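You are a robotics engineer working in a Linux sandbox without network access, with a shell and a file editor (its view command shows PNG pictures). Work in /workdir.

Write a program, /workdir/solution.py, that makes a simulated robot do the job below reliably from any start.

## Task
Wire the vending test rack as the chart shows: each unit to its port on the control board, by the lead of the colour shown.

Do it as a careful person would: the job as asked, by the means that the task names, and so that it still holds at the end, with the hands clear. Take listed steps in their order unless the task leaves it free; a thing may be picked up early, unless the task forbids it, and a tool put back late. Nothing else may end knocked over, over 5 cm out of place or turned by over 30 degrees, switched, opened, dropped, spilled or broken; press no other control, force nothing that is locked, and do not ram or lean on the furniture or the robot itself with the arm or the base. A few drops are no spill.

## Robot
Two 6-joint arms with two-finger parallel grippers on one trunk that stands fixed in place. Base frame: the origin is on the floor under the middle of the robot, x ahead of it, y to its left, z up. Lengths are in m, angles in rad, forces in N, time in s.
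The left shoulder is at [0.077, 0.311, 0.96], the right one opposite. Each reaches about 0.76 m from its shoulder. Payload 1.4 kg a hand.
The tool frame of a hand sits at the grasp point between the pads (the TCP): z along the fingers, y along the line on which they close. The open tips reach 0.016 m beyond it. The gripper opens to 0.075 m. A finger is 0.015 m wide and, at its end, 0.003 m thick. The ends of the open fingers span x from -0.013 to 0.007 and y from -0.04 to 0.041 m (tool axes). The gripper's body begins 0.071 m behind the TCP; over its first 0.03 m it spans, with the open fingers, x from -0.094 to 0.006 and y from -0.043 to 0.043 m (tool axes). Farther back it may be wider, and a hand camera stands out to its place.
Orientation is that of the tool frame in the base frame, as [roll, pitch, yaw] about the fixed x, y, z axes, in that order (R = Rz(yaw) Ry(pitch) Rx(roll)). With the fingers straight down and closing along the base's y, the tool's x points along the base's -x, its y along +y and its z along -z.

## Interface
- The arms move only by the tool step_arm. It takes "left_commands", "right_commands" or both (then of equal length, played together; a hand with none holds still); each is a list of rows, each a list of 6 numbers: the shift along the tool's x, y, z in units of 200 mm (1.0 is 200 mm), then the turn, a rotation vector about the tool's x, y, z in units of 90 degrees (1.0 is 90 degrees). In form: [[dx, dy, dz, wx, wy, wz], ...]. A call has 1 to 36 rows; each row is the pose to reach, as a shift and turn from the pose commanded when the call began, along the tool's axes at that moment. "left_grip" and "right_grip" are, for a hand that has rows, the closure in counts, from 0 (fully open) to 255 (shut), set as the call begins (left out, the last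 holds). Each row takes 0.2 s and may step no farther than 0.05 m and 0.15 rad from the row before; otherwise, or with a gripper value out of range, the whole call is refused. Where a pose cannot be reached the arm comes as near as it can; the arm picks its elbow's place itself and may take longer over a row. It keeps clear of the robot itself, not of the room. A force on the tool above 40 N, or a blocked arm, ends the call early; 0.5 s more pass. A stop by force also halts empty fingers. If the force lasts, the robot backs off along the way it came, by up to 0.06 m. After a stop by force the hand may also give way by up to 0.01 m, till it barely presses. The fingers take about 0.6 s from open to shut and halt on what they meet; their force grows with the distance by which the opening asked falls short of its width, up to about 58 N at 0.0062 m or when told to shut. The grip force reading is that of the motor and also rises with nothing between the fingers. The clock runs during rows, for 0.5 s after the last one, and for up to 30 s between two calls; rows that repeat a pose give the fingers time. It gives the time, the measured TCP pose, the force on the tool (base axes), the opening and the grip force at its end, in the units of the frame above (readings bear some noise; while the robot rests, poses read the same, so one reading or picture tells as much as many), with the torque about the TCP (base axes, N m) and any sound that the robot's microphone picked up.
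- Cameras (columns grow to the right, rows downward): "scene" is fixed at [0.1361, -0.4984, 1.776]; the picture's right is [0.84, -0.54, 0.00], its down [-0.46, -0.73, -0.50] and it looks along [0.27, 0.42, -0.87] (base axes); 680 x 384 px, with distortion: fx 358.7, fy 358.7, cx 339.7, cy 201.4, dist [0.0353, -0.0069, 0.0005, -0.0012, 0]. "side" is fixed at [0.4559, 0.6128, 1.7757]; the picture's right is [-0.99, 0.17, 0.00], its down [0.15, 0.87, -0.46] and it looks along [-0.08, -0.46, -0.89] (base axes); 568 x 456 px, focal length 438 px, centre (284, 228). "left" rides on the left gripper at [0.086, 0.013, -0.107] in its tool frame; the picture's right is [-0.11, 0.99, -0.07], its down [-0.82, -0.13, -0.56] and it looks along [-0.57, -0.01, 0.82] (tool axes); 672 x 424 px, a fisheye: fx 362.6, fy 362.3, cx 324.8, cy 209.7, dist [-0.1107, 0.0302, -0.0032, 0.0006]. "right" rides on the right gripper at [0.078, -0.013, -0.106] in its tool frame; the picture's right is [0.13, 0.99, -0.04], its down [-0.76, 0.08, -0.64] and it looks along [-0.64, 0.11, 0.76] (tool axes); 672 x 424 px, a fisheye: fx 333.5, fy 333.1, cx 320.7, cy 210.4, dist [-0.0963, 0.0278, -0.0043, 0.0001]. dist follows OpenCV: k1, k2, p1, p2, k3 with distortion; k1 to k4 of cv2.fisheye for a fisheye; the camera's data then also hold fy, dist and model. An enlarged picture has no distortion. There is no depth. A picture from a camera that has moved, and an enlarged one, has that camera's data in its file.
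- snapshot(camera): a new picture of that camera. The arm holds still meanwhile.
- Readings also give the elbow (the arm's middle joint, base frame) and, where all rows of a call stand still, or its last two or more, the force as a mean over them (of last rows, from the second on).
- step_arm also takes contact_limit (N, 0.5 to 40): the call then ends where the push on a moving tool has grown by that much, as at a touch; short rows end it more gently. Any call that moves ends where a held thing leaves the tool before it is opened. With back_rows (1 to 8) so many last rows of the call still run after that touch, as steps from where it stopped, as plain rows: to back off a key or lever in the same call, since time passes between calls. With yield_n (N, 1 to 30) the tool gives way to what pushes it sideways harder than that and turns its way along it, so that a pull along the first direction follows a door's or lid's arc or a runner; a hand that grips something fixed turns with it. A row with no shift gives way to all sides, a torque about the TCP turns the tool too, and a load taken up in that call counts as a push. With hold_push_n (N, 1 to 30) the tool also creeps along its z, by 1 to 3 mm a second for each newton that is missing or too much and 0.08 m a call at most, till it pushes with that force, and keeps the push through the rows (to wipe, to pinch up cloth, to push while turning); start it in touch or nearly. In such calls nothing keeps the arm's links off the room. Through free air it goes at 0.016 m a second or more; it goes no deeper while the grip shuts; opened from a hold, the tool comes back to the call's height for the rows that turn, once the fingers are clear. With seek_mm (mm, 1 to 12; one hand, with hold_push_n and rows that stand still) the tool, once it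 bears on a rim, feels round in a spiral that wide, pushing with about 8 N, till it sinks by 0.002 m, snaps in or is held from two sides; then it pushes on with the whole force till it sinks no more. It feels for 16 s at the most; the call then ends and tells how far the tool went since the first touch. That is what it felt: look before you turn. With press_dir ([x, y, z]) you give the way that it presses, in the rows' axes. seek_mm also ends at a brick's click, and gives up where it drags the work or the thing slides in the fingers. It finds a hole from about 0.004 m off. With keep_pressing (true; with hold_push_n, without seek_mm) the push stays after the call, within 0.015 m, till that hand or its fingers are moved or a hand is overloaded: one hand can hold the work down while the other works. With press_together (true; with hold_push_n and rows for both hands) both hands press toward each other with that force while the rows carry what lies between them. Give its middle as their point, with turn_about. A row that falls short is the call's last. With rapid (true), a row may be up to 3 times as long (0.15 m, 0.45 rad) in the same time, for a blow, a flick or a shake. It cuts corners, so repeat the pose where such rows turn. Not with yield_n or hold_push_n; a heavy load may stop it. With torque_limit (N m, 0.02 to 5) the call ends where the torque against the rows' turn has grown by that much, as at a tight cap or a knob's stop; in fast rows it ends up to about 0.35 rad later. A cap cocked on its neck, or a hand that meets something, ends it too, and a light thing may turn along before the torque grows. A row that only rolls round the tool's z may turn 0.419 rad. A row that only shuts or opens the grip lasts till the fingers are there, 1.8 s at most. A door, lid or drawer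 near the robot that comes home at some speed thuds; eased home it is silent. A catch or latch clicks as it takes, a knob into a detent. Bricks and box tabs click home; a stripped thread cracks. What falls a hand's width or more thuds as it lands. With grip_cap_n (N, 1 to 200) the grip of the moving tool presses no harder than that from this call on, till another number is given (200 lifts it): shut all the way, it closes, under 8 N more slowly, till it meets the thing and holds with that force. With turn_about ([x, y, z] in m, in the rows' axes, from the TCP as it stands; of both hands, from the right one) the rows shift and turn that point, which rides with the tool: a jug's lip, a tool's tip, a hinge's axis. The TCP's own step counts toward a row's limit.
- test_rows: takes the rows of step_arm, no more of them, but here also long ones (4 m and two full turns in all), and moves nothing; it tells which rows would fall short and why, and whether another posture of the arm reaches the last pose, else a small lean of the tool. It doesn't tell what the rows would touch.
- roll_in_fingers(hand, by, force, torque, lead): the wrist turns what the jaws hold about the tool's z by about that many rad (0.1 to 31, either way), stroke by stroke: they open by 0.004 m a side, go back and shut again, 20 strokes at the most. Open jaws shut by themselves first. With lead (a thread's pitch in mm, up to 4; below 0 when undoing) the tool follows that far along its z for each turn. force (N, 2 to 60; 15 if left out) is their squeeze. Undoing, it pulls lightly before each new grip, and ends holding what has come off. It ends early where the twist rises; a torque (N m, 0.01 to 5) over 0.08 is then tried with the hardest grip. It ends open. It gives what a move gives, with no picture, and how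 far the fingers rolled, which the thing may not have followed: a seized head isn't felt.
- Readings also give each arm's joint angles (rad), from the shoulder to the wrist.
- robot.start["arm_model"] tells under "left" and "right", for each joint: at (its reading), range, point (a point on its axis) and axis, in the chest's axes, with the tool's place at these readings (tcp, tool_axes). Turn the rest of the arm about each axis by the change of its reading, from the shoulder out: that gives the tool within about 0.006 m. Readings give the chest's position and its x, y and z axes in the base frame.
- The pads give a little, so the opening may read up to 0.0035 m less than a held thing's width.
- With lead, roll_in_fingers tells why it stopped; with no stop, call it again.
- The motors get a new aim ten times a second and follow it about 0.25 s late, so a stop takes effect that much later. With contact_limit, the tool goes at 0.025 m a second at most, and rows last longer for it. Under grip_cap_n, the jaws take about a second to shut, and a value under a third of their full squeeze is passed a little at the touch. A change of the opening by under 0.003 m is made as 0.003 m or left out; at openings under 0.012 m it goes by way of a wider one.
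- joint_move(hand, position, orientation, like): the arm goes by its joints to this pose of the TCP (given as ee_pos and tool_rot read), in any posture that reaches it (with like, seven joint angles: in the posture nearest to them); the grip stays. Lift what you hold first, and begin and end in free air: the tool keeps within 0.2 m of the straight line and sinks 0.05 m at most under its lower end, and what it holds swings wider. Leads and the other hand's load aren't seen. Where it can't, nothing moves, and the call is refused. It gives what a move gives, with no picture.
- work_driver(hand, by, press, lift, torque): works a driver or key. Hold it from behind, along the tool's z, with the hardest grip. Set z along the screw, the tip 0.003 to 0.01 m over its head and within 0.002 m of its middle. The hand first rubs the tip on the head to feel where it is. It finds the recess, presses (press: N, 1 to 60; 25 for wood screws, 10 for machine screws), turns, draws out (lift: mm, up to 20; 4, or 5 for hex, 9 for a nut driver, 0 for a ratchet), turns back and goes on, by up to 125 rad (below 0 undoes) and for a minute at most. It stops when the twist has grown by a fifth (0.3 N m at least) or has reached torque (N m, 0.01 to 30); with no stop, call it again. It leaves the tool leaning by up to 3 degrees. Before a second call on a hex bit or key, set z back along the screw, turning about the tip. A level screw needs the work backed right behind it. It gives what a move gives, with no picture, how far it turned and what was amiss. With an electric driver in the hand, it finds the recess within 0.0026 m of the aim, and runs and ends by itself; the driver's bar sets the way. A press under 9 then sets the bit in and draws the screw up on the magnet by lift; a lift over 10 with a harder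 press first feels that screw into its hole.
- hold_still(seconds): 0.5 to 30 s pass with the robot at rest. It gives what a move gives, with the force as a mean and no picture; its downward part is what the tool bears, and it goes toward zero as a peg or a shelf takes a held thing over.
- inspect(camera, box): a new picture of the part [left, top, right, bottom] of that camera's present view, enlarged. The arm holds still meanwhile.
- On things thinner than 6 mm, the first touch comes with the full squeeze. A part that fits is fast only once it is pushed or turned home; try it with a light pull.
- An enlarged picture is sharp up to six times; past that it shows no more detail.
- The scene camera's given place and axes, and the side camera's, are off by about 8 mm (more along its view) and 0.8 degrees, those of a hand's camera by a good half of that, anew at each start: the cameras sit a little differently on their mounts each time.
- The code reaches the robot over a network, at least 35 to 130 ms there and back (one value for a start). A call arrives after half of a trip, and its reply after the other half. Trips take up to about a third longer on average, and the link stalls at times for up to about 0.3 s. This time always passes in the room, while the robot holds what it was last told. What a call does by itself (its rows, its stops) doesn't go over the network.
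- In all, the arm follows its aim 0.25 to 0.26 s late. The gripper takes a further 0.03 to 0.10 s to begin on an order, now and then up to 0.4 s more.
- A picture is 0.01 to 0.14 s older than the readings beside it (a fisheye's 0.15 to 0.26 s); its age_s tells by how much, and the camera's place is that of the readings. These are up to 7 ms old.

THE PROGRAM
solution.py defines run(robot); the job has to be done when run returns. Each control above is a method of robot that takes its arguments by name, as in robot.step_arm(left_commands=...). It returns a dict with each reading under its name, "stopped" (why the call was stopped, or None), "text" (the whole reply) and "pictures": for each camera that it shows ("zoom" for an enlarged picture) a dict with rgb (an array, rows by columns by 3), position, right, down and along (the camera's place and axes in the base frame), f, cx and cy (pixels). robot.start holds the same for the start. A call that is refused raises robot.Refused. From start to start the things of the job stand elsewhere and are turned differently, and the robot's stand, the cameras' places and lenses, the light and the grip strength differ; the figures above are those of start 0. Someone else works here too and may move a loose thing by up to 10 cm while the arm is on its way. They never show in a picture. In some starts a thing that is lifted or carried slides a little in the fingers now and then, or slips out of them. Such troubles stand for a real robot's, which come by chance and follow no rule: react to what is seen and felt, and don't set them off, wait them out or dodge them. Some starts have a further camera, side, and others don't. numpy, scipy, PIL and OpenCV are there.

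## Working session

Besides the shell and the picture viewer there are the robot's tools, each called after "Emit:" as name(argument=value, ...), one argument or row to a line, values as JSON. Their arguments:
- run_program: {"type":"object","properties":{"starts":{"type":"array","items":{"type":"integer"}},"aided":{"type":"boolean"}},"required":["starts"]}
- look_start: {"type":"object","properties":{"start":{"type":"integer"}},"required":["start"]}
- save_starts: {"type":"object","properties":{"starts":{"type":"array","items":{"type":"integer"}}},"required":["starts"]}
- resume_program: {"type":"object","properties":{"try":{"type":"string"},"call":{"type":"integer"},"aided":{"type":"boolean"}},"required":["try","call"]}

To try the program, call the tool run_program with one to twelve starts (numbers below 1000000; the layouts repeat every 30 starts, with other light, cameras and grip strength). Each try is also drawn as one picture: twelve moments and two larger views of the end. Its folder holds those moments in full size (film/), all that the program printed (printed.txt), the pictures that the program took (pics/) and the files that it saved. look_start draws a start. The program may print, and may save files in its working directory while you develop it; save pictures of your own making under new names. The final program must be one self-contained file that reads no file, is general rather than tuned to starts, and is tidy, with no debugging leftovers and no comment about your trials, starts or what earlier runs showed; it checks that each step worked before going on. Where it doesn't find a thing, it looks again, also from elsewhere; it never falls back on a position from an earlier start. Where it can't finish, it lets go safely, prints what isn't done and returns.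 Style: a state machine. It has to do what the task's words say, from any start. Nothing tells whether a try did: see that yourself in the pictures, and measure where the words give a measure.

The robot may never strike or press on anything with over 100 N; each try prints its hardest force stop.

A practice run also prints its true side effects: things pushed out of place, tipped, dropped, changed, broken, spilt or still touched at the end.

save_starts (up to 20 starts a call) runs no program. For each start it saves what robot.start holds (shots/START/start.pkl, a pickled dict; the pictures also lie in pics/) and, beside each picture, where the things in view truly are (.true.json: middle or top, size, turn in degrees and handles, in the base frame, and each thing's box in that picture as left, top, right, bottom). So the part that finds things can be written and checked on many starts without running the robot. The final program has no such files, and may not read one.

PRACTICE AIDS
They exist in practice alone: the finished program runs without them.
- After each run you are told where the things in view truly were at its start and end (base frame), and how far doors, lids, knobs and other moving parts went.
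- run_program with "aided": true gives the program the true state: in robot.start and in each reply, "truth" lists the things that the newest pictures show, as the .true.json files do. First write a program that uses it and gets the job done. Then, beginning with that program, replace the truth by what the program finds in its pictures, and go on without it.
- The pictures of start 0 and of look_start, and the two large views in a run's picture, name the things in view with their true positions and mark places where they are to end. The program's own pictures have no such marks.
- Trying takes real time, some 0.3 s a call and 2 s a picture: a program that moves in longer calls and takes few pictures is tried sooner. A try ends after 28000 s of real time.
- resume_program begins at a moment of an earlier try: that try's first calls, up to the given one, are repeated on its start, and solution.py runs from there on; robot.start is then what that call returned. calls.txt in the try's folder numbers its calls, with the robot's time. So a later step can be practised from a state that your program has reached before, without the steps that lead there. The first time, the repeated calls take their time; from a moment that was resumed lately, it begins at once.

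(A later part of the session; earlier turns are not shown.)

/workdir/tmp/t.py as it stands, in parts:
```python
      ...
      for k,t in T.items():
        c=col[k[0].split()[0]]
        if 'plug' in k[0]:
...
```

```bash
cd /workdir; sed -i "s/        c=col\[k\[0\].split()\[0\]\]/        if 'rack' in k[0]:\n            print('   ',t); cv2.polylines(im,[np.array([P(p) for p in cv2.boxPoints((k[1][:2],t['size'][:2],t['yaw']))])],True,(0,0,0)); continue\n        c=col.get(k[0].split()[0],(0,0,0))/" tmp/t.py; python3 tmp/t.py; ls -R runs; cat runs/*/calls.txt
```

```text
0 ['scene', 'right', 'left', 'side'] [0.2607, 0.4643, 0.9958] [0.2633, -0.463, 0.9959] [ 0.1361 -0.4984  1.776 ] (384, 680, 3) set()
     b(0.395, 0.14, 0.745)/-90/90 b(0.396, 0.21, 0.745)/-90/90 g(0.404, 0.004, 0.745)/-86/90 g(0.409, -0.066, 0.745)/-86/90 r(0.688, -0.37, 0.745)/-68/90 r(0.715, -0.435, 0.745)/-68/90 w(0.696, -0.205, 0.745)/-113/90 w(0.723, -0.141, 0.745)/-113/90 y(0.453, 0.5, 0.745)/-57/90 y(0.491, 0.442, 0.745)/-57/90
1 ['scene', 'right', 'left', 'side'] [0.2709, 0.4559, 0.9967] [0.2545, -0.4737, 0.9995] [0.2044 0.9337 1.1956] (384, 680, 3) set()
     b(0.488, 0.188, 0.745)/-82/90 b(0.498, 0.118, 0.745)/-82/90 g(0.505, -0.036, 0.745)/-85/90 g(0.511, -0.105, 0.745)/-85/90 r(0.835, -0.422, 0.745)/-55/90 r(0.876, -0.479, 0.745)/-55/90 w(0.785, -0.208, 0.745)/-85/90 w(0.791, -0.278, 0.745)/-85/90 y(0.684, 0.422, 0.745)/-64/90 y(0.714, 0.359, 0.745)/-64/90
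2 ['scene', 'right', 'left', 'side'] [0.2699, 0.452, 1.0002] [0.2518, -0.4708, 0.9999] [0.1175 0.5352 1.7966] (384, 680, 3) set()
     b(0.439, 0.124, 0.749)/-98/90 b(0.449, 0.193, 0.749)/-98/90 g(0.424, -0.129, 0.749)/-92/90 g(0.427, -0.059, 0.749)/-92/90 r(0.61, -0.465, 0.749)/-106/90 r(0.621, -0.417, 0.749)/-106/90 w(0.561, -0.344, 0.75)/-73/88 w(0.574, -0.296, 0.749)/-81/90 y(0.748, 0.378, 0.749)/-108/90 y(0.769, 0.444, 0.749)/-108/90
3 ['scene', 'right', 'left', 'side'] [0.3084, 0.1254, 0.9912] [0.2607, -0.4676, 0.9879] [0.1979 0.985  1.1686] (384, 680, 3) {'vending test rack'}
     b(0.434, 0.096, 0.739)/-91/90 b(0.436, 0.166, 0.739)/-92/90 g(0.415, -0.039, 0.739)/-100/90 g(0.427, 0.03, 0.739)/-100/90 r(0.689, -0.488, 0.739)/-91/90 r(0.69, -0.418, 0.739)/-91/90 w(0.609, -0.327, 0.739)/-96/90 w(0.616, -0.257, 0.739)/-96/90 y(0.758, 0.358, 0.739)/-104/90 y(0.774, 0.426, 0.739)/-104/90
    {'name': 'vending test rack', 'centre': [0.534, 0.071, 0.794], 'size': [0.63, 0.1, 0.125], 'yaw': -91.0, 'tilt': 0, 'foot_top_z': [0.732, 0.857], 'box': [134, 190, 574, 281]}
4 ['scene', 'right', 'left', 'side'] [0.2782, 0.4427, 1.0213] [0.2453, -0.4834, 0.9919] [0.2327 0.5851 1.7326] (384, 680, 3) set()
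     b(0.447, 0.022, 0.74)/-109/90 b(0.47, 0.088, 0.74)/-109/90 g(0.438, -0.129, 0.74)/-109/90 g(0.461, -0.063, 0.74)/-109/90 r(0.695, -0.535, 0.74)/-92/90 r(0.697, -0.465, 0.74)/-92/90 w(0.677, -0.286, 0.74)/-75/90 w(0.695, -0.354, 0.74)/-75/90 y(0.716, 0.276, 0.74)/-105/90 y(0.734, 0.343, 0.74)/-105/90
5 ['scene', 'right', 'left', 'side'] [0.2696, 0.0483, 0.9957] [0.3299, -0.217, 0.9945] [0.1258 0.9098 1.0823] (384, 680, 3) {'vending test rack'}
     b(0.374, 0.09, 0.743)/-79/90 b(0.388, 0.022, 0.743)/-79/90 g(0.36, -0.165, 0.743)/-107/90 g(0.381, -0.099, 0.743)/-107/90 r(0.577, -0.464, 0.743)/-71/90 r(0.6, -0.53, 0.743)/-71/90 w(0.487, -0.422, 0.743)/-107/90 w(0.507, -0.355, 0.743)/-107/90 y(0.666, 0.343, 0.743)/-83/90 y(0.674, 0.274, 0.743)/-83/90
    {'name': 'vending test rack', 'centre': [0.506, -0.007, 0.798], 'size': [0.63, 0.1, 0.125], 'yaw': -96.0, 'tilt': 0, 'foot_top_z': [0.736, 0.861], 'box': [95, 206, 539, 302]}
6 ['scene', 'right', 'left', 'side'] [0.2736, 0.4476, 0.9924] [0.2489, -0.4755, 1.0147] [ 0.1221 -0.6176  1.7095] (384, 680, 3) set()
     b(0.471, 0.156, 0.741)/-86/90 b(0.476, 0.087, 0.741)/-86/90 g(0.467, -0.147, 0.741)/-94/90 g(0.472, -0.077, 0.741)/-94/90 r(0.656, -0.458, 0.741)/-123/90 r(0.693, -0.399, 0.741)/-123/90 w(0.653, -0.323, 0.741)/-109/90 w(0.677, -0.256, 0.742)/-109/92 y(0.745, 0.375, 0.741)/-109/90 y(0.768, 0.442, 0.741)/-109/90
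7 ['scene', 'right', 'left', 'side'] [0.2925, 0.4082, 0.9982] [0.2173, -0.5063, 1.032] [ 0.0191 -0.0189  1.4767] (384, 680, 3) set()
     b(0.44, 0.033, 0.747)/-93/90 b(0.443, 0.103, 0.747)/-93/90 g(0.425, -0.103, 0.747)/-100/90 g(0.437, -0.034, 0.747)/-100/90 r(0.695, -0.596, 0.747)/-95/90 r(0.701, -0.526, 0.747)/-95/90 w(0.482, -0.46, 0.747)/-123/90 w(0.52, -0.401, 0.747)/-123/90 y(0.658, 0.314, 0.747)/-133/90 y(0.705, 0.366, 0.747)/-133/90
8 ['scene', 'right', 'left', 'side'] [0.2842, 0.433, 0.9999] [0.2805, -0.1803, 1.0263] [-0.3199 -1.42    1.7918] (384, 680, 3) {'vending test rack'}
     b(0.406, 0.076, 0.749)/-91/90 b(0.407, 0.146, 0.749)/-91/90 g(0.408, -0.154, 0.749)/-91/90 g(0.409, -0.084, 0.749)/-91/90 r(0.648, -0.456, 0.749)/-75/90 r(0.666, -0.524, 0.749)/-75/90 w(0.689, -0.225, 0.749)/-87/90 w(0.693, -0.295, 0.749)/-87/90 y(0.679, 0.264, 0.749)/-111/90 y(0.704, 0.33, 0.749)/-111/90
    {'name': 'vending test rack', 'centre': [0.504, 0.02, 0.805], 'size': [0.63, 0.1, 0.125], 'yaw': -91.0, 'tilt': 1, 'foot_top_z': [0.742, 0.868], 'box': [-6, 227, 305, 406]}
9 ['scene', 'right', 'left', 'side'] [0.2839, 0.4253, 1.0019] [0.2333, -0.4984, 1.0042] [-0.0173  0.8285  1.1988] (384, 680, 3) set()
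     b(0.431, 0.06, 0.752)/-100/90 b(0.443, 0.129, 0.752)/-100/90 g(0.405, -0.124, 0.752)/-68/90 g(0.431, -0.189, 0.752)/-68/90 r(0.637, -0.553, 0.752)/-106/90 r(0.653, -0.487, 0.752)/-101/90 w(0.632, -0.409, 0.752)/-82/90 w(0.635, -0.354, 0.752)/-79/90 y(0.658, 0.257, 0.752)/-120/91 y(0.693, 0.318, 0.752)/-120/90
10 ['scene', 'right', 'left', 'side'] [0.2776, 0.4401, 1.0019] [0.2436, -0.4837, 1.0018] [ 0.033  -0.5978  1.7176] (384, 680, 3) set()
     b(0.411, 0.194, 0.751)/-87/90 b(0.414, 0.124, 0.751)/-87/90 g(0.43, -0.033, 0.751)/-87/90 g(0.434, -0.102, 0.751)/-87/90 r(0.734, -0.425, 0.751)/-68/90 r(0.761, -0.489, 0.751)/-68/90 w(0.739, -0.248, 0.751)/-85/90 w(0.745, -0.317, 0.751)/-85/90 y(0.606, 0.37, 0.751)/-104/90 y(0.623, 0.438, 0.751)/-104/90
11 ['scene', 'right', 'left', 'side'] [0.2858, 0.4304, 0.9991] [0.3138, -0.2392, 1.0] [ 0.4394 -1.5024  1.9494] (384, 680, 3) {'vending test rack'}
     b(0.439, 0.074, 0.748)/-87/90 b(0.442, 0.004, 0.748)/-87/90 g(0.436, -0.167, 0.748)/-91/90 g(0.438, -0.097, 0.748)/-91/90 r(0.698, -0.449, 0.748)/-61/90 r(0.732, -0.51, 0.748)/-61/90 w(0.721, -0.348, 0.748)/-110/90 w(0.745, -0.282, 0.748)/-109/90 y(0.679, 0.277, 0.748)/-91/90 y(0.68, 0.347, 0.748)/-91/90
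    {'name': 'vending test rack', 'centre': [0.561, 0.005, 0.804], 'size': [0.63, 0.1, 0.125], 'yaw': -95.0, 'tilt': 0, 'foot_top_z': [0.741, 0.866], 'box': [38, 241, 323, 363]}
12 ['scene', 'right', 'left', 'side'] [0.2601, 0.4617, 0.9958] [0.264, -0.4622, 0.9929] [ 0.0237 -0.7016  2.0602] (384, 680, 3) set()
     b(0.38, 0.218, 0.743)/-83/90 b(0.389, 0.148, 0.743)/-83/90 g(0.389, -0.005, 0.743)/-87/90 g(0.393, -0.075, 0.743)/-87/90 r(0.699, -0.365, 0.743)/-82/90 r(0.709, -0.434, 0.743)/-82/90 w(0.634, -0.226, 0.743)/-99/90 w(0.645, -0.157, 0.743)/-99/90 y(0.563, 0.499, 0.743)/-89/90 y(0.565, 0.429, 0.743)/-89/90
13 ['scene', 'right', 'left', 'side'] [0.2747, 0.4422, 0.9896] [0.2466, -0.481, 0.9922] [0.0764 0.9346 1.0917] (384, 680, 3) set()
     b(0.411, 0.065, 0.738)/-90/90 b(0.411, 0.135, 0.738)/-90/90 g(0.416, -0.073, 0.738)/-89/90 g(0.417, -0.143, 0.738)/-89/90 r(0.719, -0.395, 0.738)/-59/90 r(0.755, -0.454, 0.738)/-59/90 w(0.653, -0.345, 0.738)/-95/90 w(0.659, -0.275, 0.738)/-95/90 y(0.724, 0.424, 0.738)/-80/90 y(0.736, 0.355, 0.738)/-80/90
14 ['scene', 'right', 'left', 'side'] [0.2797, 0.4401, 0.9997] [0.2434, -0.486, 1.0003] [0.4148 0.6095 1.7283] (384, 680, 3) set()
     b(0.408, 0.161, 0.749)/-89/90 b(0.409, 0.091, 0.749)/-89/90 g(0.409, -0.027, 0.749)/-87/90 g(0.412, -0.097, 0.749)/-87/90 r(0.65, -0.446, 0.748)/-68/90 r(0.677, -0.51, 0.749)/-68/89 w(0.713, -0.369, 0.749)/-105/90 w(0.731, -0.302, 0.749)/-105/90 y(0.577, 0.45, 0.749)/-62/90 y(0.609, 0.388, 0.749)/-62/90
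15 ['scene', 'right', 'left', 'side'] [0.2701, 0.449, 0.9996] [0.2517, -0.4768, 1.0] [ 0.5379 -0.8054  1.5228] (384, 680, 3) set()
     b(0.386, 0.12, 0.749)/-100/90 b(0.398, 0.189, 0.749)/-100/90 g(0.396, -0.089, 0.749)/-110/90 g(0.419, -0.023, 0.749)/-110/90 r(0.682, -0.427, 0.749)/-117/90 r(0.713, -0.364, 0.749)/-117/90 w(0.73, -0.312, 0.749)/-98/90 w(0.739, -0.242, 0.749)/-98/90 y(0.628, 0.431, 0.749)/-57/90 y(0.666, 0.373, 0.749)/-57/90
16 ['scene', 'right', 'left', 'side'] [0.2879, 0.4231, 1.0004] [0.2291, -0.4968, 0.9997] [0.2487 0.9704 1.111 ] (384, 680, 3) set()
     b(0.416, 0.032, 0.749)/-95/90 b(0.422, 0.102, 0.749)/-95/90 g(0.402, -0.155, 0.749)/-92/90 g(0.404, -0.085, 0.749)/-92/90 r(0.684, -0.573, 0.749)/-91/90 r(0.686, -0.503, 0.749)/-91/90 w(0.67, -0.304, 0.749)/-83/90 w(0.679, -0.373, 0.749)/-83/90 y(0.6, 0.404, 0.749)/-84/90 y(0.607, 0.334, 0.749)/-84/90
17 ['scene', 'right', 'left', 'side'] [0.2932, 0.4104, 1.0062] [0.3231, -0.2263, 1.0068] [ 0.0283 -0.0051  1.4829] (384, 680, 3) {'vending test rack'}
     b(0.45, 0.067, 0.755)/-104/90 b(0.467, 0.135, 0.755)/-104/90 g(0.42, -0.231, 0.755)/-97/90 g(0.428, -0.161, 0.755)/-97/90 r(0.627, -0.595, 0.755)/-101/90 r(0.64, -0.527, 0.755)/-101/90 w(0.686, -0.356, 0.755)/-61/90 w(0.72, -0.418, 0.755)/-61/90 y(0.589, 0.376, 0.755)/-87/90 y(0.593, 0.306, 0.755)/-87/90
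    {'name': 'vending test rack', 'centre': [0.566, -0.048, 0.81], 'size': [0.63, 0.1, 0.125], 'yaw': -92.0, 'tilt': 0, 'foot_top_z': [0.748, 0.873], 'box': [-40, 221, 212, 338]}
18 ['scene', 'right', 'left', 'side'] [0.2724, 0.4486, 1.0221] [0.2524, -0.4769, 0.9975] [0.3021 0.9308 1.2217] (384, 680, 3) set()
     b(0.446, 0.106, 0.747)/-97/90 b(0.454, 0.175, 0.747)/-97/90 g(0.42, -0.133, 0.747)/-91/90 g(0.422, -0.063, 0.747)/-91/90 r(0.675, -0.427, 0.747)/-78/90 r(0.689, -0.496, 0.747)/-78/90 w(0.597, -0.395, 0.747)/-100/90 w(0.61, -0.326, 0.747)/-100/90 y(0.702, 0.402, 0.747)/-84/90 y(0.71, 0.333, 0.747)/-84/90
19 ['scene', 'right', 'left', 'side'] [0.2694, 0.4587, 1.0078] [0.2579, -0.4721, 1.0072] [-0.0249 -0.4601  1.8058] (384, 680, 3) set()
     b(0.477, 0.099, 0.756)/-93/90 b(0.481, 0.169, 0.756)/-93/90 g(0.452, 0.036, 0.756)/-76/90 g(0.469, -0.032, 0.756)/-76/90 r(0.742, -0.518, 0.756)/-106/90 r(0.761, -0.451, 0.756)/-106/90 w(0.586, -0.288, 0.756)/-65/90 w(0.615, -0.351, 0.756)/-65/90 y(0.765, 0.399, 0.756)/-120/90 y(0.8, 0.46, 0.756)/-120/90
20 ['scene', 'right', 'left', 'side'] [0.3189, 0.2321, 1.0067] [0.2786, -0.433, 1.0021] [0.042  0.8732 1.49  ] (384, 680, 3) {'vending test rack'}
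     b(0.435, 0.247, 0.754)/-87/90 b(0.438, 0.177, 0.754)/-87/90 g(0.447, -0.033, 0.754)/-99/90 g(0.458, 0.036, 0.754)/-99/90 r(0.736, -0.376, 0.754)/-91/90 r(0.737, -0.306, 0.754)/-91/90 w(0.733, -0.202, 0.754)/-96/90 w(0.741, -0.133, 0.754)/-96/90 y(0.675, 0.573, 0.754)/-45/90 y(0.724, 0.523, 0.754)/-45/90
    {'name': 'vending test rack', 'centre': [0.556, 0.155, 0.81], 'size': [0.63, 0.1, 0.125], 'yaw': -87.0, 'tilt': 0, 'foot_top_z': [0.747, 0.872], 'box': [38, 186, 503, 330]}
21 ['scene', 'right', 'left', 'side'] [0.3085, 0.1247, 0.9943] [0.2494, -0.4738, 1.0213] [-0.0498  0.7637  1.3376] (384, 680, 3) {'vending test rack'}
     b(0.451, 0.036, 0.741)/-94/90 b(0.457, 0.106, 0.741)/-95/90 g(0.457, -0.089, 0.741)/-94/90 g(0.463, -0.019, 0.741)/-94/90 r(0.706, -0.402, 0.741)/-47/90 r(0.754, -0.453, 0.741)/-47/89 w(0.72, -0.322, 0.741)/-103/90 w(0.736, -0.253, 0.741)/-103/90 y(0.678, 0.434, 0.741)/-88/90 y(0.68, 0.364, 0.741)/-88/90
    {'name': 'vending test rack', 'centre': [0.566, 0.047, 0.797], 'size': [0.63, 0.1, 0.125], 'yaw': -84.0, 'tilt': 0, 'foot_top_z': [0.734, 0.86], 'box': [79, 217, 515, 312]}
22 ['scene', 'right', 'left', 'side'] [0.2988, 0.404, 0.9988] [0.2114, -0.5147, 1.0001] [ 0.026  -0.0177  1.4828] (384, 680, 3) set()
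     b(0.432, 0.02, 0.748)/-101/90 b(0.445, 0.088, 0.748)/-101/90 g(0.414, -0.179, 0.748)/-96/90 g(0.422, -0.109, 0.748)/-96/90 r(0.68, -0.59, 0.748)/-114/90 r(0.708, -0.526, 0.748)/-114/90 w(0.62, -0.437, 0.748)/-93/90 w(0.624, -0.367, 0.748)/-93/90 y(0.683, 0.241, 0.748)/-68/90 y(0.71, 0.176, 0.748)/-68/90
23 ['scene', 'right', 'left', 'side'] [0.2592, 0.0844, 1.0] [0.2791, -0.1835, 1.0211] [-0.0301  0.7004  1.4974] (384, 680, 3) {'vending test rack'}
     b(0.391, 0.157, 0.747)/-86/90 b(0.397, 0.088, 0.747)/-85/90 g(0.406, -0.056, 0.747)/-84/90 g(0.413, -0.125, 0.747)/-84/90 r(0.732, -0.398, 0.747)/-77/90 r(0.748, -0.466, 0.747)/-77/90 w(0.695, -0.288, 0.747)/-102/90 w(0.71, -0.22, 0.747)/-102/90 y(0.575, 0.418, 0.747)/-53/90 y(0.618, 0.362, 0.747)/-53/90
    {'name': 'vending test rack', 'centre': [0.513, 0.025, 0.803], 'size': [0.63, 0.1, 0.125], 'yaw': -89.0, 'tilt': 0, 'foot_top_z': [0.74, 0.865], 'box': [120, 196, 585, 347]}
24 ['scene', 'right', 'left', 'side'] [0.2738, 0.4465, 1.0237] [0.2485, -0.4783, 0.9913] [-0.2782  0.6642  1.2675] (384, 680, 3) set()
     b(0.405, 0.19, 0.74)/-78/90 b(0.419, 0.121, 0.74)/-78/90 g(0.416, -0.115, 0.74)/-99/90 g(0.426, -0.046, 0.74)/-99/90 r(0.73, -0.504, 0.74)/-105/90 r(0.748, -0.437, 0.74)/-105/90 w(0.706, -0.292, 0.74)/-77/90 w(0.716, -0.358, 0.74)/-73/90 y(0.605, 0.462, 0.74)/-59/90 y(0.641, 0.402, 0.74)/-59/90
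25 ['scene', 'right', 'left', 'side'] [0.2826, 0.4314, 0.9988] [0.2784, -0.1835, 1.0332] [0.5581 0.6232 1.6991] (384, 680, 3) {'vending test rack'}
     b(0.418, 0.159, 0.748)/-88/90 b(0.421, 0.089, 0.748)/-88/90 g(0.413, -0.085, 0.748)/-96/90 g(0.42, -0.016, 0.748)/-96/90 r(0.666, -0.521, 0.748)/-108/90 r(0.688, -0.454, 0.748)/-108/90 w(0.643, -0.315, 0.747)/-110/90 w(0.667, -0.25, 0.748)/-109/90 y(0.54, 0.361, 0.748)/-93/90 y(0.544, 0.431, 0.748)/-93/90
    {'name': 'vending test rack', 'centre': [0.528, 0.009, 0.803], 'size': [0.63, 0.1, 0.125], 'yaw': -89.0, 'tilt': 0, 'foot_top_z': [0.741, 0.866], 'box': [32, 209, 299, 334]}
26 ['scene', 'right', 'left', 'side'] [0.294, 0.4131, 1.0043] [0.2212, -0.5089, 1.0062] [0.444  0.6387 1.6794] (384, 680, 3) set()
     b(0.427, 0.082, 0.755)/-80/90 b(0.44, 0.013, 0.755)/-80/90 g(0.412, -0.128, 0.755)/-85/90 g(0.418, -0.198, 0.755)/-85/90 r(0.686, -0.55, 0.755)/-112/90 r(0.712, -0.485, 0.755)/-112/90 w(0.639, -0.456, 0.755)/-118/90 w(0.672, -0.394, 0.755)/-118/90 y(0.713, 0.258, 0.755)/-73/90 y(0.734, 0.191, 0.755)/-73/90
27 ['scene', 'right', 'left', 'side'] [0.3053, 0.3018, 1.0062] [0.1901, -0.5259, 1.0068] [0.2638 0.8651 1.1185] (384, 680, 3) set()
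     b(0.426, -0.082, 0.755)/-113/90 b(0.454, -0.018, 0.755)/-113/90 g(0.399, -0.294, 0.755)/-115/90 g(0.429, -0.231, 0.755)/-115/90 r(0.607, -0.618, 0.755)/-90/90 r(0.607, -0.549, 0.755)/-90/90 w(0.469, -0.533, 0.755)/-122/90 w(0.506, -0.473, 0.755)/-122/90 y(0.707, 0.225, 0.755)/-91/90 y(0.708, 0.295, 0.755)/-91/90
28 ['scene', 'right', 'left', 'side'] [0.2567, 0.4684, 0.993] [0.2678, -0.4597, 0.9934] [-0.1867  0.8834  1.8246] (384, 680, 3) set()
     b(0.409, 0.162, 0.742)/-95/90 b(0.415, 0.232, 0.742)/-95/90 g(0.404, 0.074, 0.742)/-79/90 g(0.417, 0.005, 0.742)/-79/90 r(0.686, -0.474, 0.742)/-106/90 r(0.701, -0.407, 0.742)/-101/90 w(0.643, -0.262, 0.742)/-71/90 w(0.662, -0.329, 0.742)/-72/90 y(0.716, 0.45, 0.742)/-69/90 y(0.74, 0.384, 0.742)/-69/90
29 ['scene', 'right', 'left', 'side'] [0.2824, 0.4357, 1.0015] [0.3201, -0.2309, 1.0022] [0.348  0.8483 1.9809] (384, 680, 3) {'vending test rack'}
     b(0.436, 0.187, 0.75)/-88/90 b(0.439, 0.117, 0.75)/-88/90 g(0.414, -0.085, 0.75)/-82/90 g(0.423, -0.154, 0.75)/-82/90 r(0.695, -0.424, 0.75)/-60/90 r(0.729, -0.484, 0.75)/-60/90 w(0.68, -0.315, 0.75)/-99/90 w(0.69, -0.245, 0.75)/-98/90 y(0.67, 0.333, 0.75)/-55/90 y(0.71, 0.275, 0.75)/-55/90
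    {'name': 'vending test rack', 'centre': [0.534, 0.02, 0.806], 'size': [0.63, 0.1, 0.125], 'yaw': -89.0, 'tilt': 1, 'foot_top_z': [0.743, 0.869], 'box': [-46, 212, 243, 337]}
30 ['scene', 'right', 'left', 'side'] [0.2607, 0.4632, 1.0209] [0.2649, -0.4641, 1.0001] [0.1014 0.9816 1.1435] (384, 680, 3) set()
31 ['scene', 'right', 'left', 'side'] [0.2729, 0.4469, 0.9992] [0.2494, -0.4786, 1.0003] [-0.0538  0.8242  1.2716] (384, 680, 3) set()
32 ['scene', 'right', 'left', 'side'] [0.269, 0.4516, 1.0203] [0.2553, -0.4753, 0.9976] [ 0.4823 -0.708   1.7112] (384, 680, 3) set()
33 ['scene', 'right', 'left', 'side'] [0.2635, 0.4589, 1.0236] [0.2582, -0.4645, 1.0233] [-0.147   0.7915  1.2885] (384, 680, 3) set()
34 ['scene', 'right', 'left', 'side'] [0.2766, 0.4413, 0.9903] [0.2464, -0.4863, 0.9915] [0.3007 0.9264 1.2749] (384, 680, 3) set()
35 ['scene', 'right', 'left', 'side'] [0.2844, 0.4264, 1.0054] [0.2332, -0.4945, 1.0059] [0.0176 0.006  1.4735] (384, 680, 3) set()
36 ['scene', 'right', 'left', 'side'] [0.2736, 0.4477, 1.0266] [0.2508, -0.4784, 0.9897] [ 0.1667 -0.6531  1.6986] (384, 680, 3) set()
37 ['scene', 'right', 'left', 'side'] [0.2932, 0.4084, 0.9965] [0.3439, -0.2732, 0.9973] [0.5719 0.6619 1.6817] (384, 680, 3) {'vending test rack'}
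38 ['scene', 'right', 'left', 'side'] [0.2793, 0.4368, 0.9915] [0.2369, -0.4815, 1.0316] [-0.1148  0.6897  1.247 ] (384, 680, 3) set()
39 ['scene', 'right', 'left', 'side'] [0.2859, 0.4268, 1.0004] [0.2325, -0.4949, 1.0028] [-0.0073  0.4055  1.7536] (384, 680, 3) set()
runs:
003_start5

runs/003_start5:
calls.txt
film
film.png
pics
printed.txt
solution.py

runs/003_start5/film:
00_0s.png
01_0s.png
02_0s.png
03_0s.png
04_0s.png
05_0s.png
06_0s.png
07_0s.png
08_0s.png
09_0s.png
10_0s.png
11_0s.png

runs/003_start5/pics:
000_left.json
000_left.png
000_right.json
000_right.png
000_scene.json
000_scene.png
000_side.json
000_side.png
001_zoom.json
001_zoom.png
002_zoom.json
002_zoom.png
003_zoom.json
003_zoom.png
004_zoom.json
004_zoom.png
1 0.1 s inspect
2 0.2 s inspect
3 0.3 s inspect
4 0.3 s inspect
```

View /workdir/tmp/lay.png

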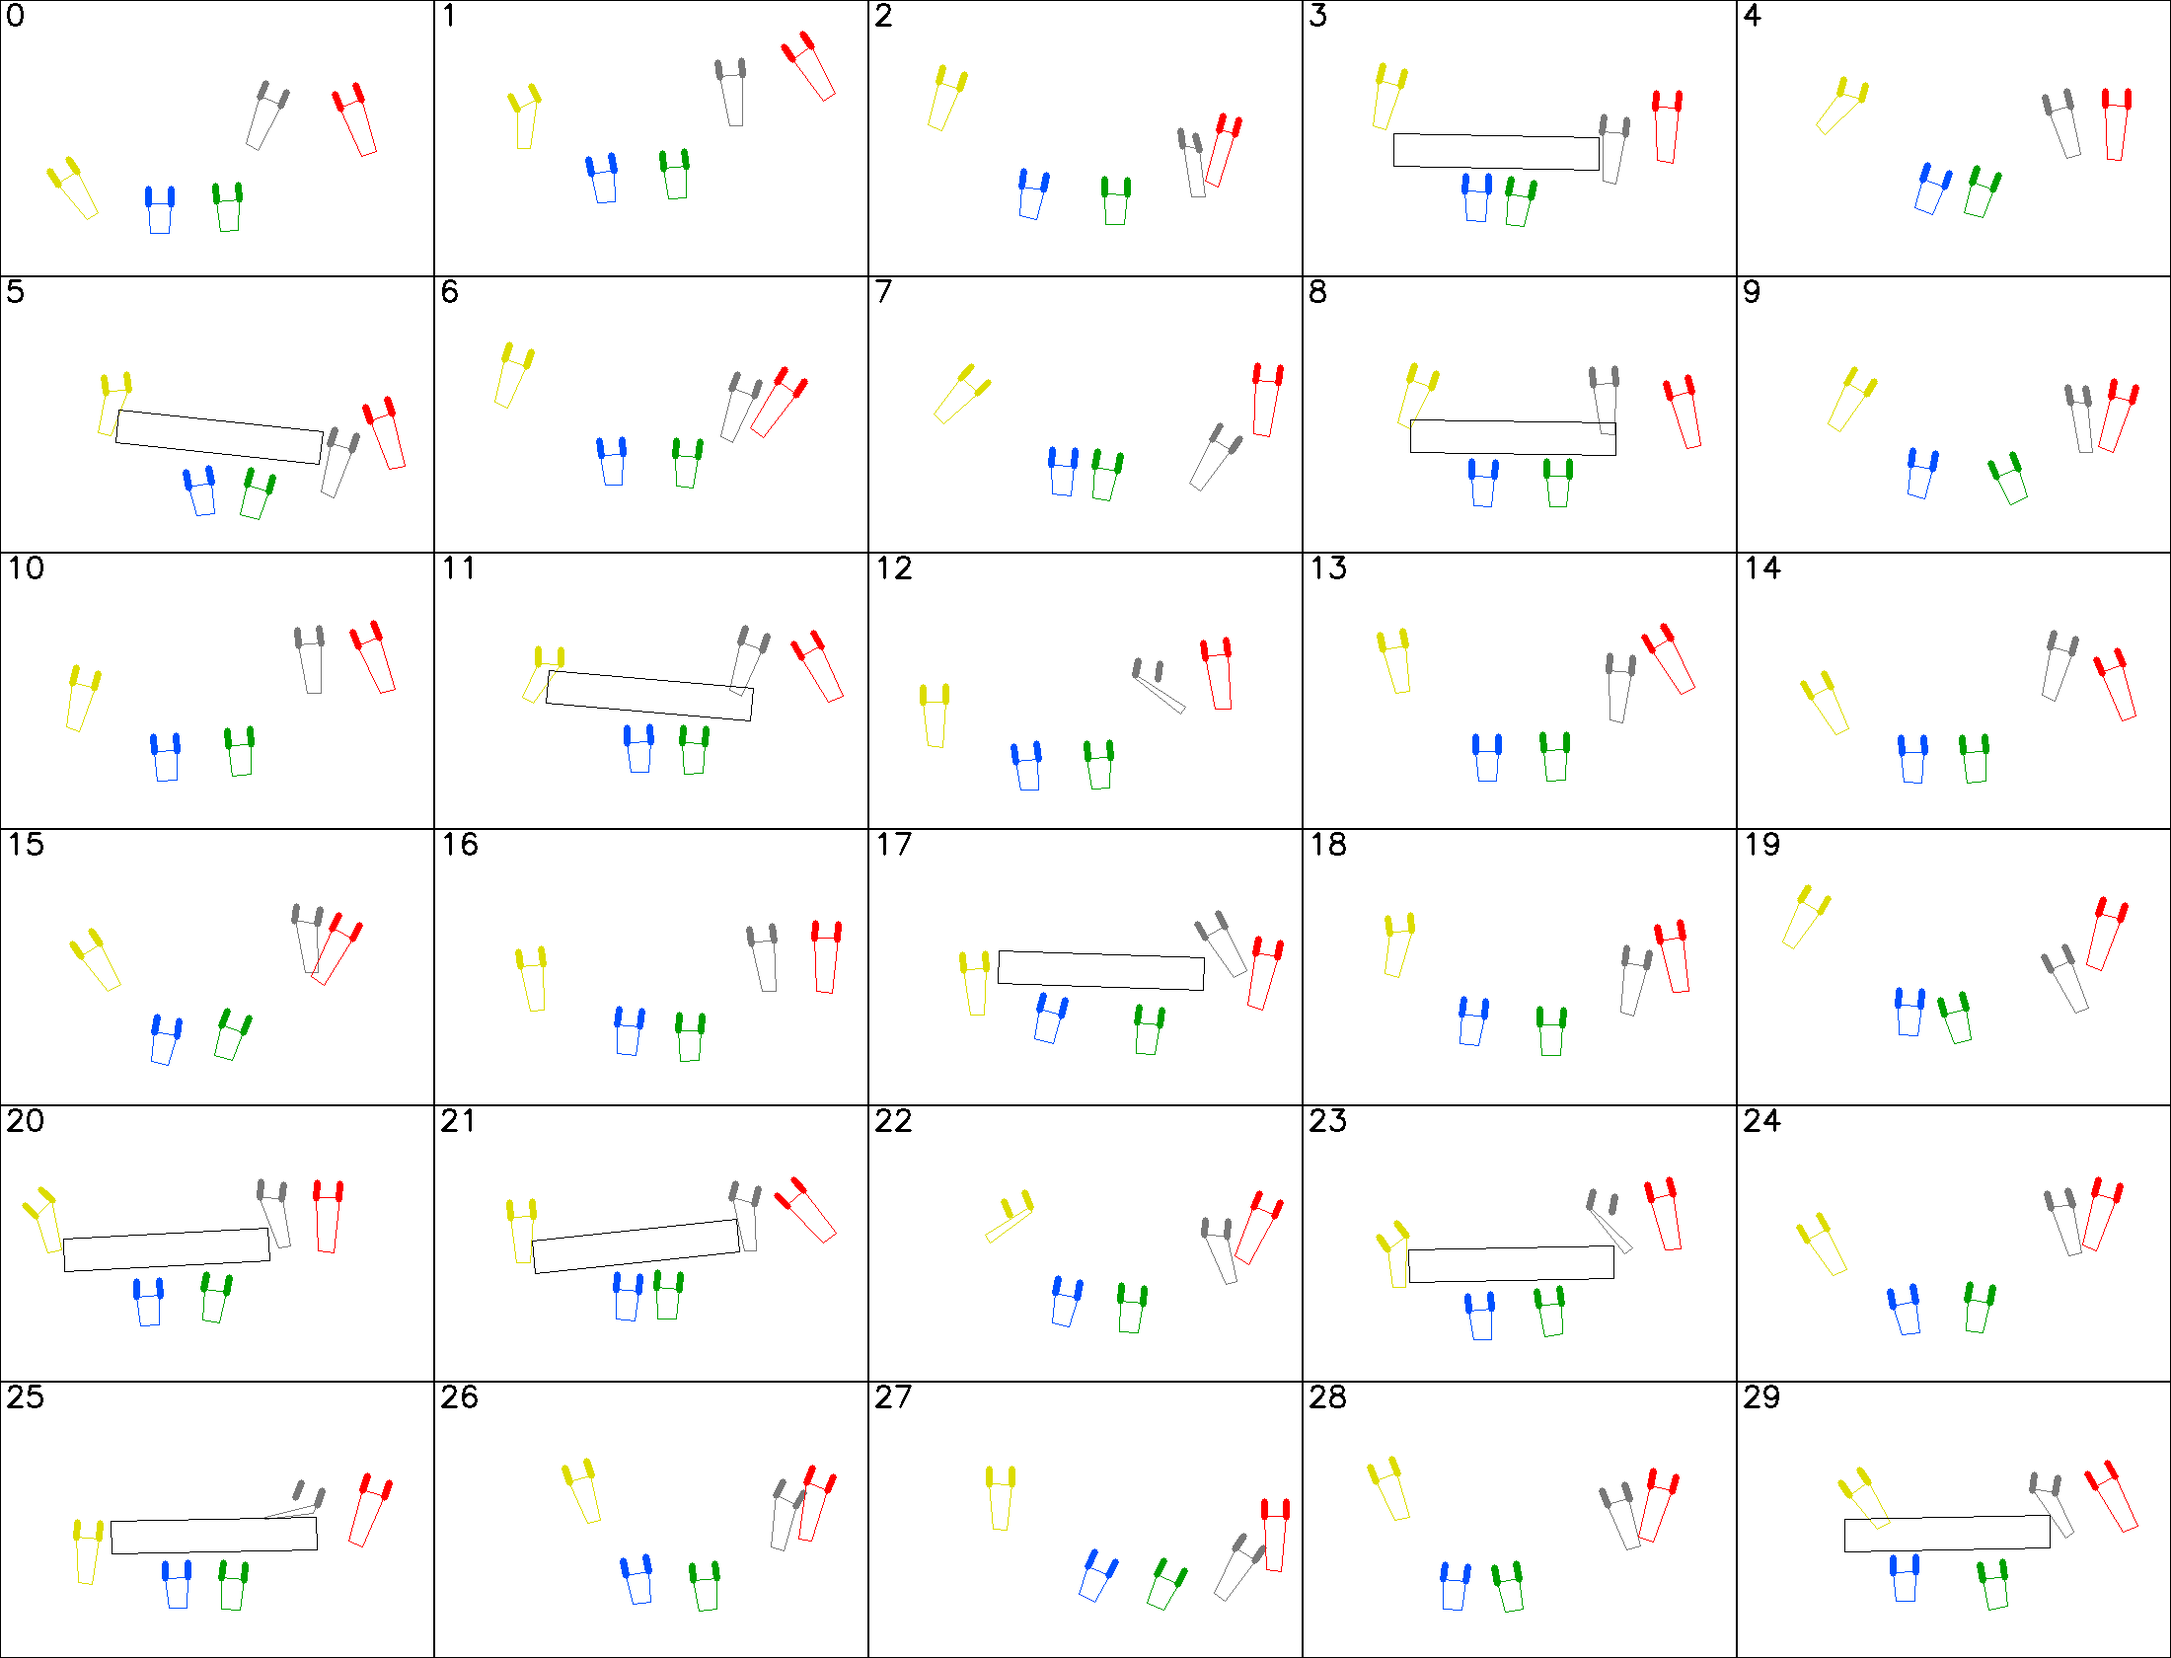

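```bash
cd /workdir; cat > tmp/mont.py <<'E'
import cv2, numpy as np, sys, os
# usage: mont.py out cols scale files...
out,cols,sc=sys.argv[1],int(sys.argv[2]),float(sys.argv[3])
ims=[cv2.resize(cv2.imread(f),None,fx=sc,fy=sc,interpolation=cv2.INTER_AREA if sc<1 else cv2.INTER_CUBIC) for f in sys.argv[4:]]
H=max(i.shape[0] for i in ims);W=max(i.shape[1] for i in ims)
rows=(len(ims)+cols-1)//cols
M=np.zeros((H*rows,W*cols,3),np.uint8)
for k,(i,f) in enumerate(zip(ims,sys.argv[4:])):
    cv2.putText(i,os.path.basename(f)[:-4],(3,14),0,.5,(0,0,0),3);cv2.putText(i,os.path.basename(f)[:-4],(3,14),0,.5,(0,255,255),1)
    M[k//cols*H:k//cols*H+i.shape[0],k%cols*W:k%cols*W+i.shape[1]]=i
cv2.imwrite(out,M)
E
python3 tmp/mont.py tmp/a.png 2 1.2 runs/003_start5/pics/00[1-4]_zoom.png
```

```text
(no output)
```

View /workdir/tmp/a.png

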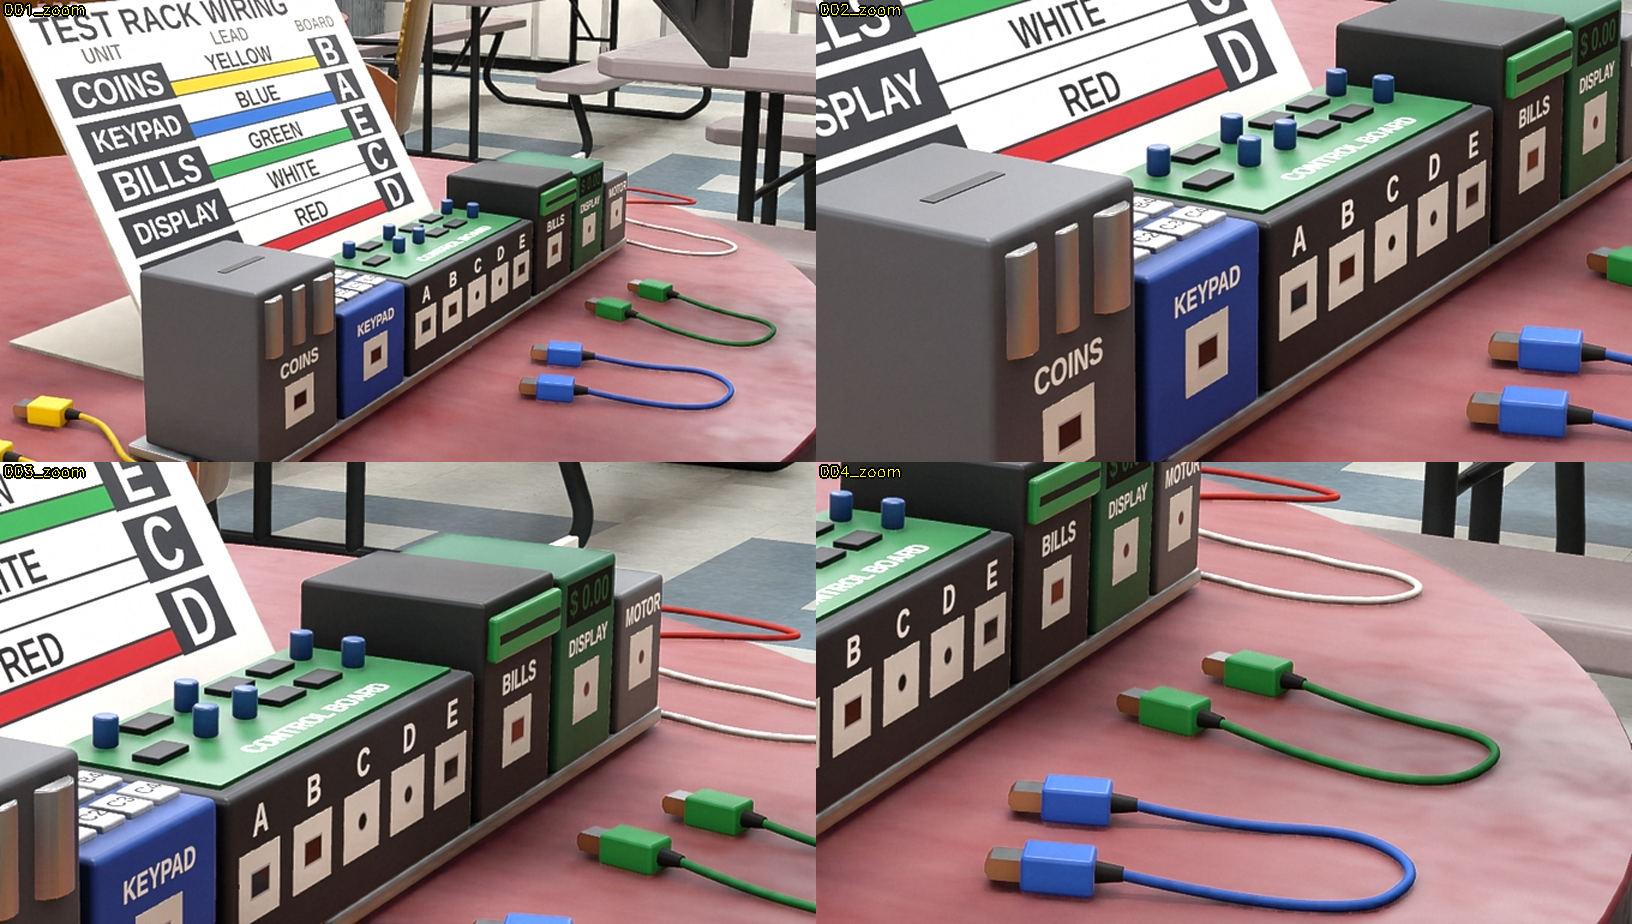

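View /workdir/runs/003_start5/film.png

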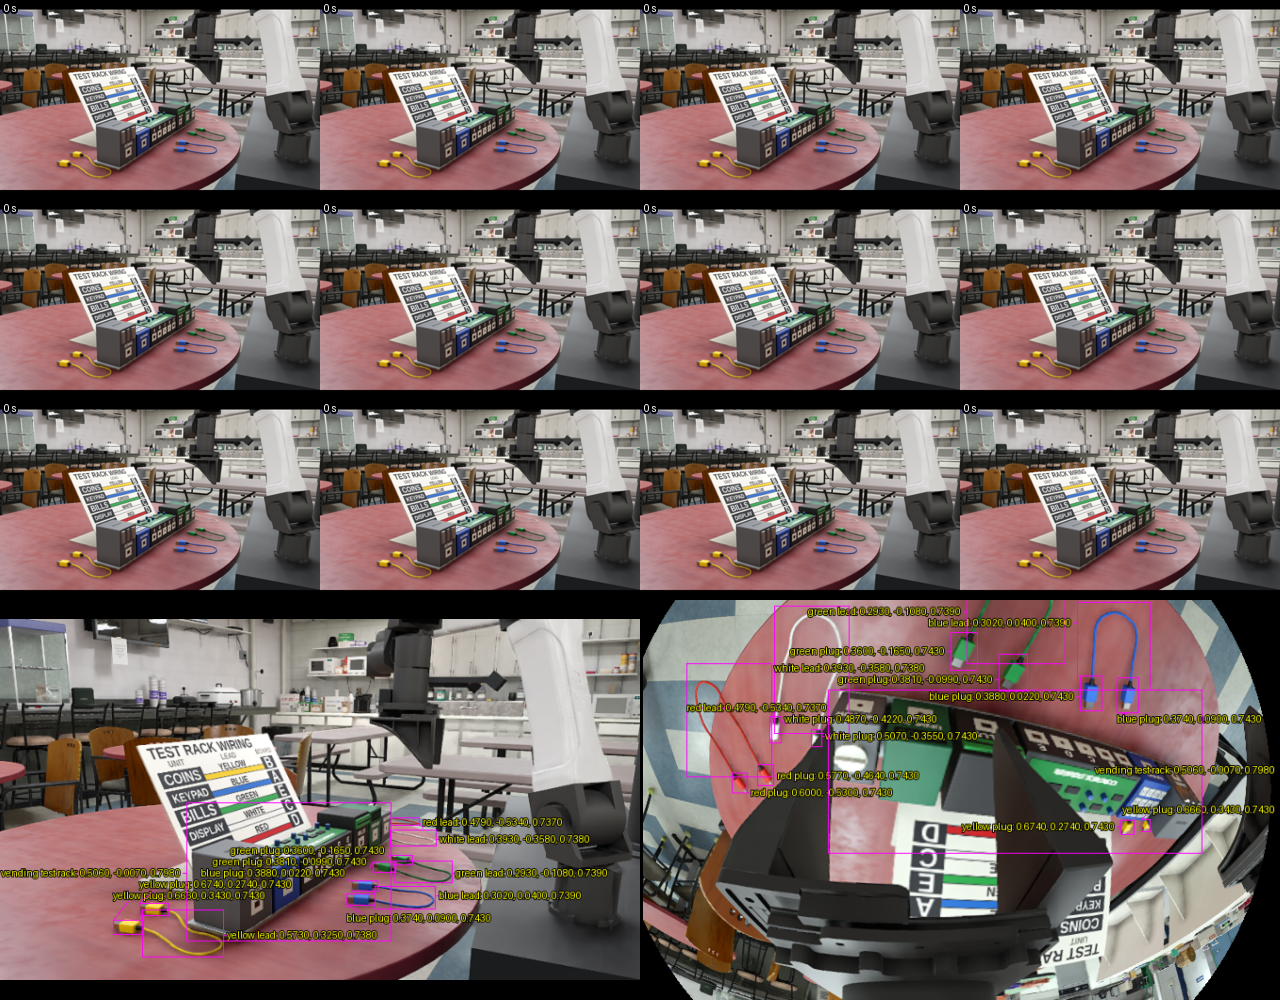

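```bash
cd /workdir; cat > tmp/tr.py <<'E'
import json,glob,sys
def truth(s):
    T={}
    for f in glob.glob(f'/workdir/shots/{s}/pics/*.true.json'):
        for t in json.load(open(f))['things']:
            T[(t['name'],tuple(t.get('centre',t.get('top',[]))))]=t
    return [t for k,t in sorted(T.items())]
if __name__=='__main__':
  for s in sys.argv[1:]:
    print(s,' '.join(f"{t['name'][0]}{t['centre']}/{t['yaw']:.0f}" for t in truth(s) if 'lead' not in t['name']))
E
python3 tmp/tr.py 0 30 1 31 3 33 7 37
cat > solution.py <<'E'
import numpy as np, os, time
from scipy.spatial.transform import Rotation as Rot
def tool(yaw,pitch):
    return (Rot.from_euler('z',yaw)*Rot.from_euler('y',-pitch)).as_matrix()@np.diag([-1.,1,-1])
class Arm:
    def __init__(s,robot,n):
        s.r=robot;s.n=n;s.upd(robot.start);s.cp=s.p.copy();s.cR=s.R.copy()
    def upd(s,o):
        s.o=o;s.p=np.array(o[s.n+'_ee_pos']);s.R=Rot.from_euler('xyz',o[s.n+'_tool_rot']).as_matrix()
    def go(s,p,R=None,step=.04,hold=0,**k):
        R=s.cR if R is None else R
        d=s.cR.T@(np.array(p)-s.cp);w=Rot.from_matrix(s.cR.T@R).as_rotvec()
        n=int(max(1,np.ceil(np.linalg.norm(d)/step),np.ceil(np.linalg.norm(w)/.12)))
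        rows=[list(np.r_[d/.2,w/(np.pi/2)]*min(1,(i+1)/n)) for i in range(n+hold)]
        t=time.time()
        o=s.r.step_arm(**{s.n+'_commands':rows},**k);s.upd(o);s.cp=np.array(p,float);s.cR=R
        print(s.n,np.round(p,4),'err',np.round((s.p-s.cp)*1000,1),np.round(np.degrees(Rot.from_matrix(s.R@R.T).as_rotvec()),2),o[s.n+'_contact_force'],o['stopped'],list(o['pictures']),o['clock'],round(time.time()-t,1))
        return o
def run(robot):
    print(os.getcwd())
    a=Arm(robot,'left');b=Arm(robot,'right')
    b.go([.3,-.45,1.0])
    R=tool(np.radians(-6),np.radians(30))
    o=a.go([.36,.06,.9],R);print(o['text'],o.keys())
    t=time.time();o=robot.snapshot(camera='left');print(time.time()-t,o['text'],o.keys())
    a.go([.38,.06,.80],R)
    robot.snapshot(camera='left')
    t=time.time();o=robot.inspect(camera='left',box=[168,60,504,272]);print(time.time()-t,{k:v for k,v in o['pictures']['zoom'].items() if k!='rgb'}, o['pictures']['zoom']['rgb'].shape, o['text'])
    o=robot.inspect(camera='left',box=[0,60,200,260]);print({k:v for k,v in o['pictures']['zoom'].items() if k!='rgb'}, o['pictures']['zoom']['rgb'].shape, o['text'])
    o=robot.inspect(camera='left',box=[0,0,672,424]);print({k:v for k,v in o['pictures']['zoom'].items() if k!='rgb'}, o['pictures']['zoom']['rgb'].shape, o['text'])
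    robot.inspect(camera='scene',box=[200,100,520,320])
    p=np.array([.38,.06,.80])
    for ax in range(3):
        for sg in (1,-1):
            for i in range(6):
                p[ax]+=sg*.001; a.go(p,hold=1)
E
```

```text
0 b[0.395, 0.14, 0.745]/-90 b[0.396, 0.21, 0.745]/-90 g[0.404, 0.004, 0.745]/-86 g[0.409, -0.066, 0.745]/-86 r[0.688, -0.37, 0.745]/-68 r[0.715, -0.435, 0.745]/-68 w[0.696, -0.205, 0.745]/-113 w[0.723, -0.141, 0.745]/-113 y[0.453, 0.5, 0.745]/-57 y[0.491, 0.442, 0.745]/-57
30 b[0.395, 0.14, 0.746]/-90 b[0.396, 0.21, 0.746]/-90 g[0.404, 0.004, 0.746]/-86 g[0.409, -0.066, 0.746]/-86 r[0.688, -0.37, 0.746]/-68 r[0.715, -0.435, 0.746]/-68 w[0.696, -0.205, 0.746]/-113 w[0.723, -0.141, 0.746]/-113 y[0.453, 0.5, 0.746]/-57 y[0.491, 0.442, 0.746]/-57
1 b[0.488, 0.188, 0.745]/-82 b[0.498, 0.118, 0.745]/-82 g[0.505, -0.036, 0.745]/-85 g[0.511, -0.105, 0.745]/-85 r[0.835, -0.422, 0.745]/-55 r[0.876, -0.479, 0.745]/-55 w[0.785, -0.208, 0.745]/-85 w[0.791, -0.278, 0.745]/-85 y[0.684, 0.422, 0.745]/-64 y[0.714, 0.359, 0.745]/-64
31 b[0.388, 0.179, 0.749]/-82 b[0.398, 0.11, 0.749]/-82 g[0.405, -0.044, 0.749]/-85 g[0.411, -0.114, 0.749]/-85 r[0.736, -0.43, 0.749]/-55 r[0.776, -0.487, 0.749]/-55 w[0.685, -0.216, 0.749]/-85 w[0.692, -0.286, 0.749]/-85 y[0.584, 0.413, 0.749]/-64 y[0.615, 0.35, 0.749]/-64
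3 b[0.434, 0.096, 0.739]/-91 b[0.436, 0.166, 0.739]/-92 g[0.415, -0.039, 0.739]/-100 g[0.427, 0.03, 0.739]/-100 r[0.689, -0.488, 0.739]/-91 r[0.69, -0.418, 0.739]/-91 v[0.534, 0.071, 0.794]/-91 w[0.609, -0.327, 0.739]/-96 w[0.616, -0.257, 0.739]/-96 y[0.758, 0.358, 0.739]/-104 y[0.774, 0.426, 0.739]/-104
33 b[0.434, 0.096, 0.743]/-91 b[0.436, 0.166, 0.743]/-92 g[0.415, -0.039, 0.743]/-100 g[0.427, 0.03, 0.743]/-100 r[0.689, -0.488, 0.743]/-91 r[0.69, -0.418, 0.743]/-91 w[0.609, -0.327, 0.743]/-96 w[0.616, -0.257, 0.743]/-96 y[0.758, 0.358, 0.743]/-104 y[0.774, 0.426, 0.743]/-104
7 b[0.44, 0.033, 0.747]/-93 b[0.443, 0.103, 0.747]/-93 g[0.425, -0.103, 0.747]/-100 g[0.437, -0.034, 0.747]/-100 r[0.695, -0.596, 0.747]/-95 r[0.701, -0.526, 0.747]/-95 w[0.482, -0.46, 0.747]/-123 w[0.52, -0.401, 0.747]/-123 y[0.658, 0.314, 0.747]/-133 y[0.705, 0.366, 0.747]/-133
37 b[0.44, 0.033, 0.745]/-93 b[0.443, 0.103, 0.745]/-93 g[0.425, -0.103, 0.745]/-100 g[0.437, -0.034, 0.745]/-100 r[0.695, -0.596, 0.745]/-95 r[0.701, -0.526, 0.745]/-95 v[0.542, -0.049, 0.801]/-96 w[0.482, -0.46, 0.745]/-123 w[0.52, -0.401, 0.745]/-123 y[0.658, 0.314, 0.745]/-133 y[0.705, 0.366, 0.745]/-133
```

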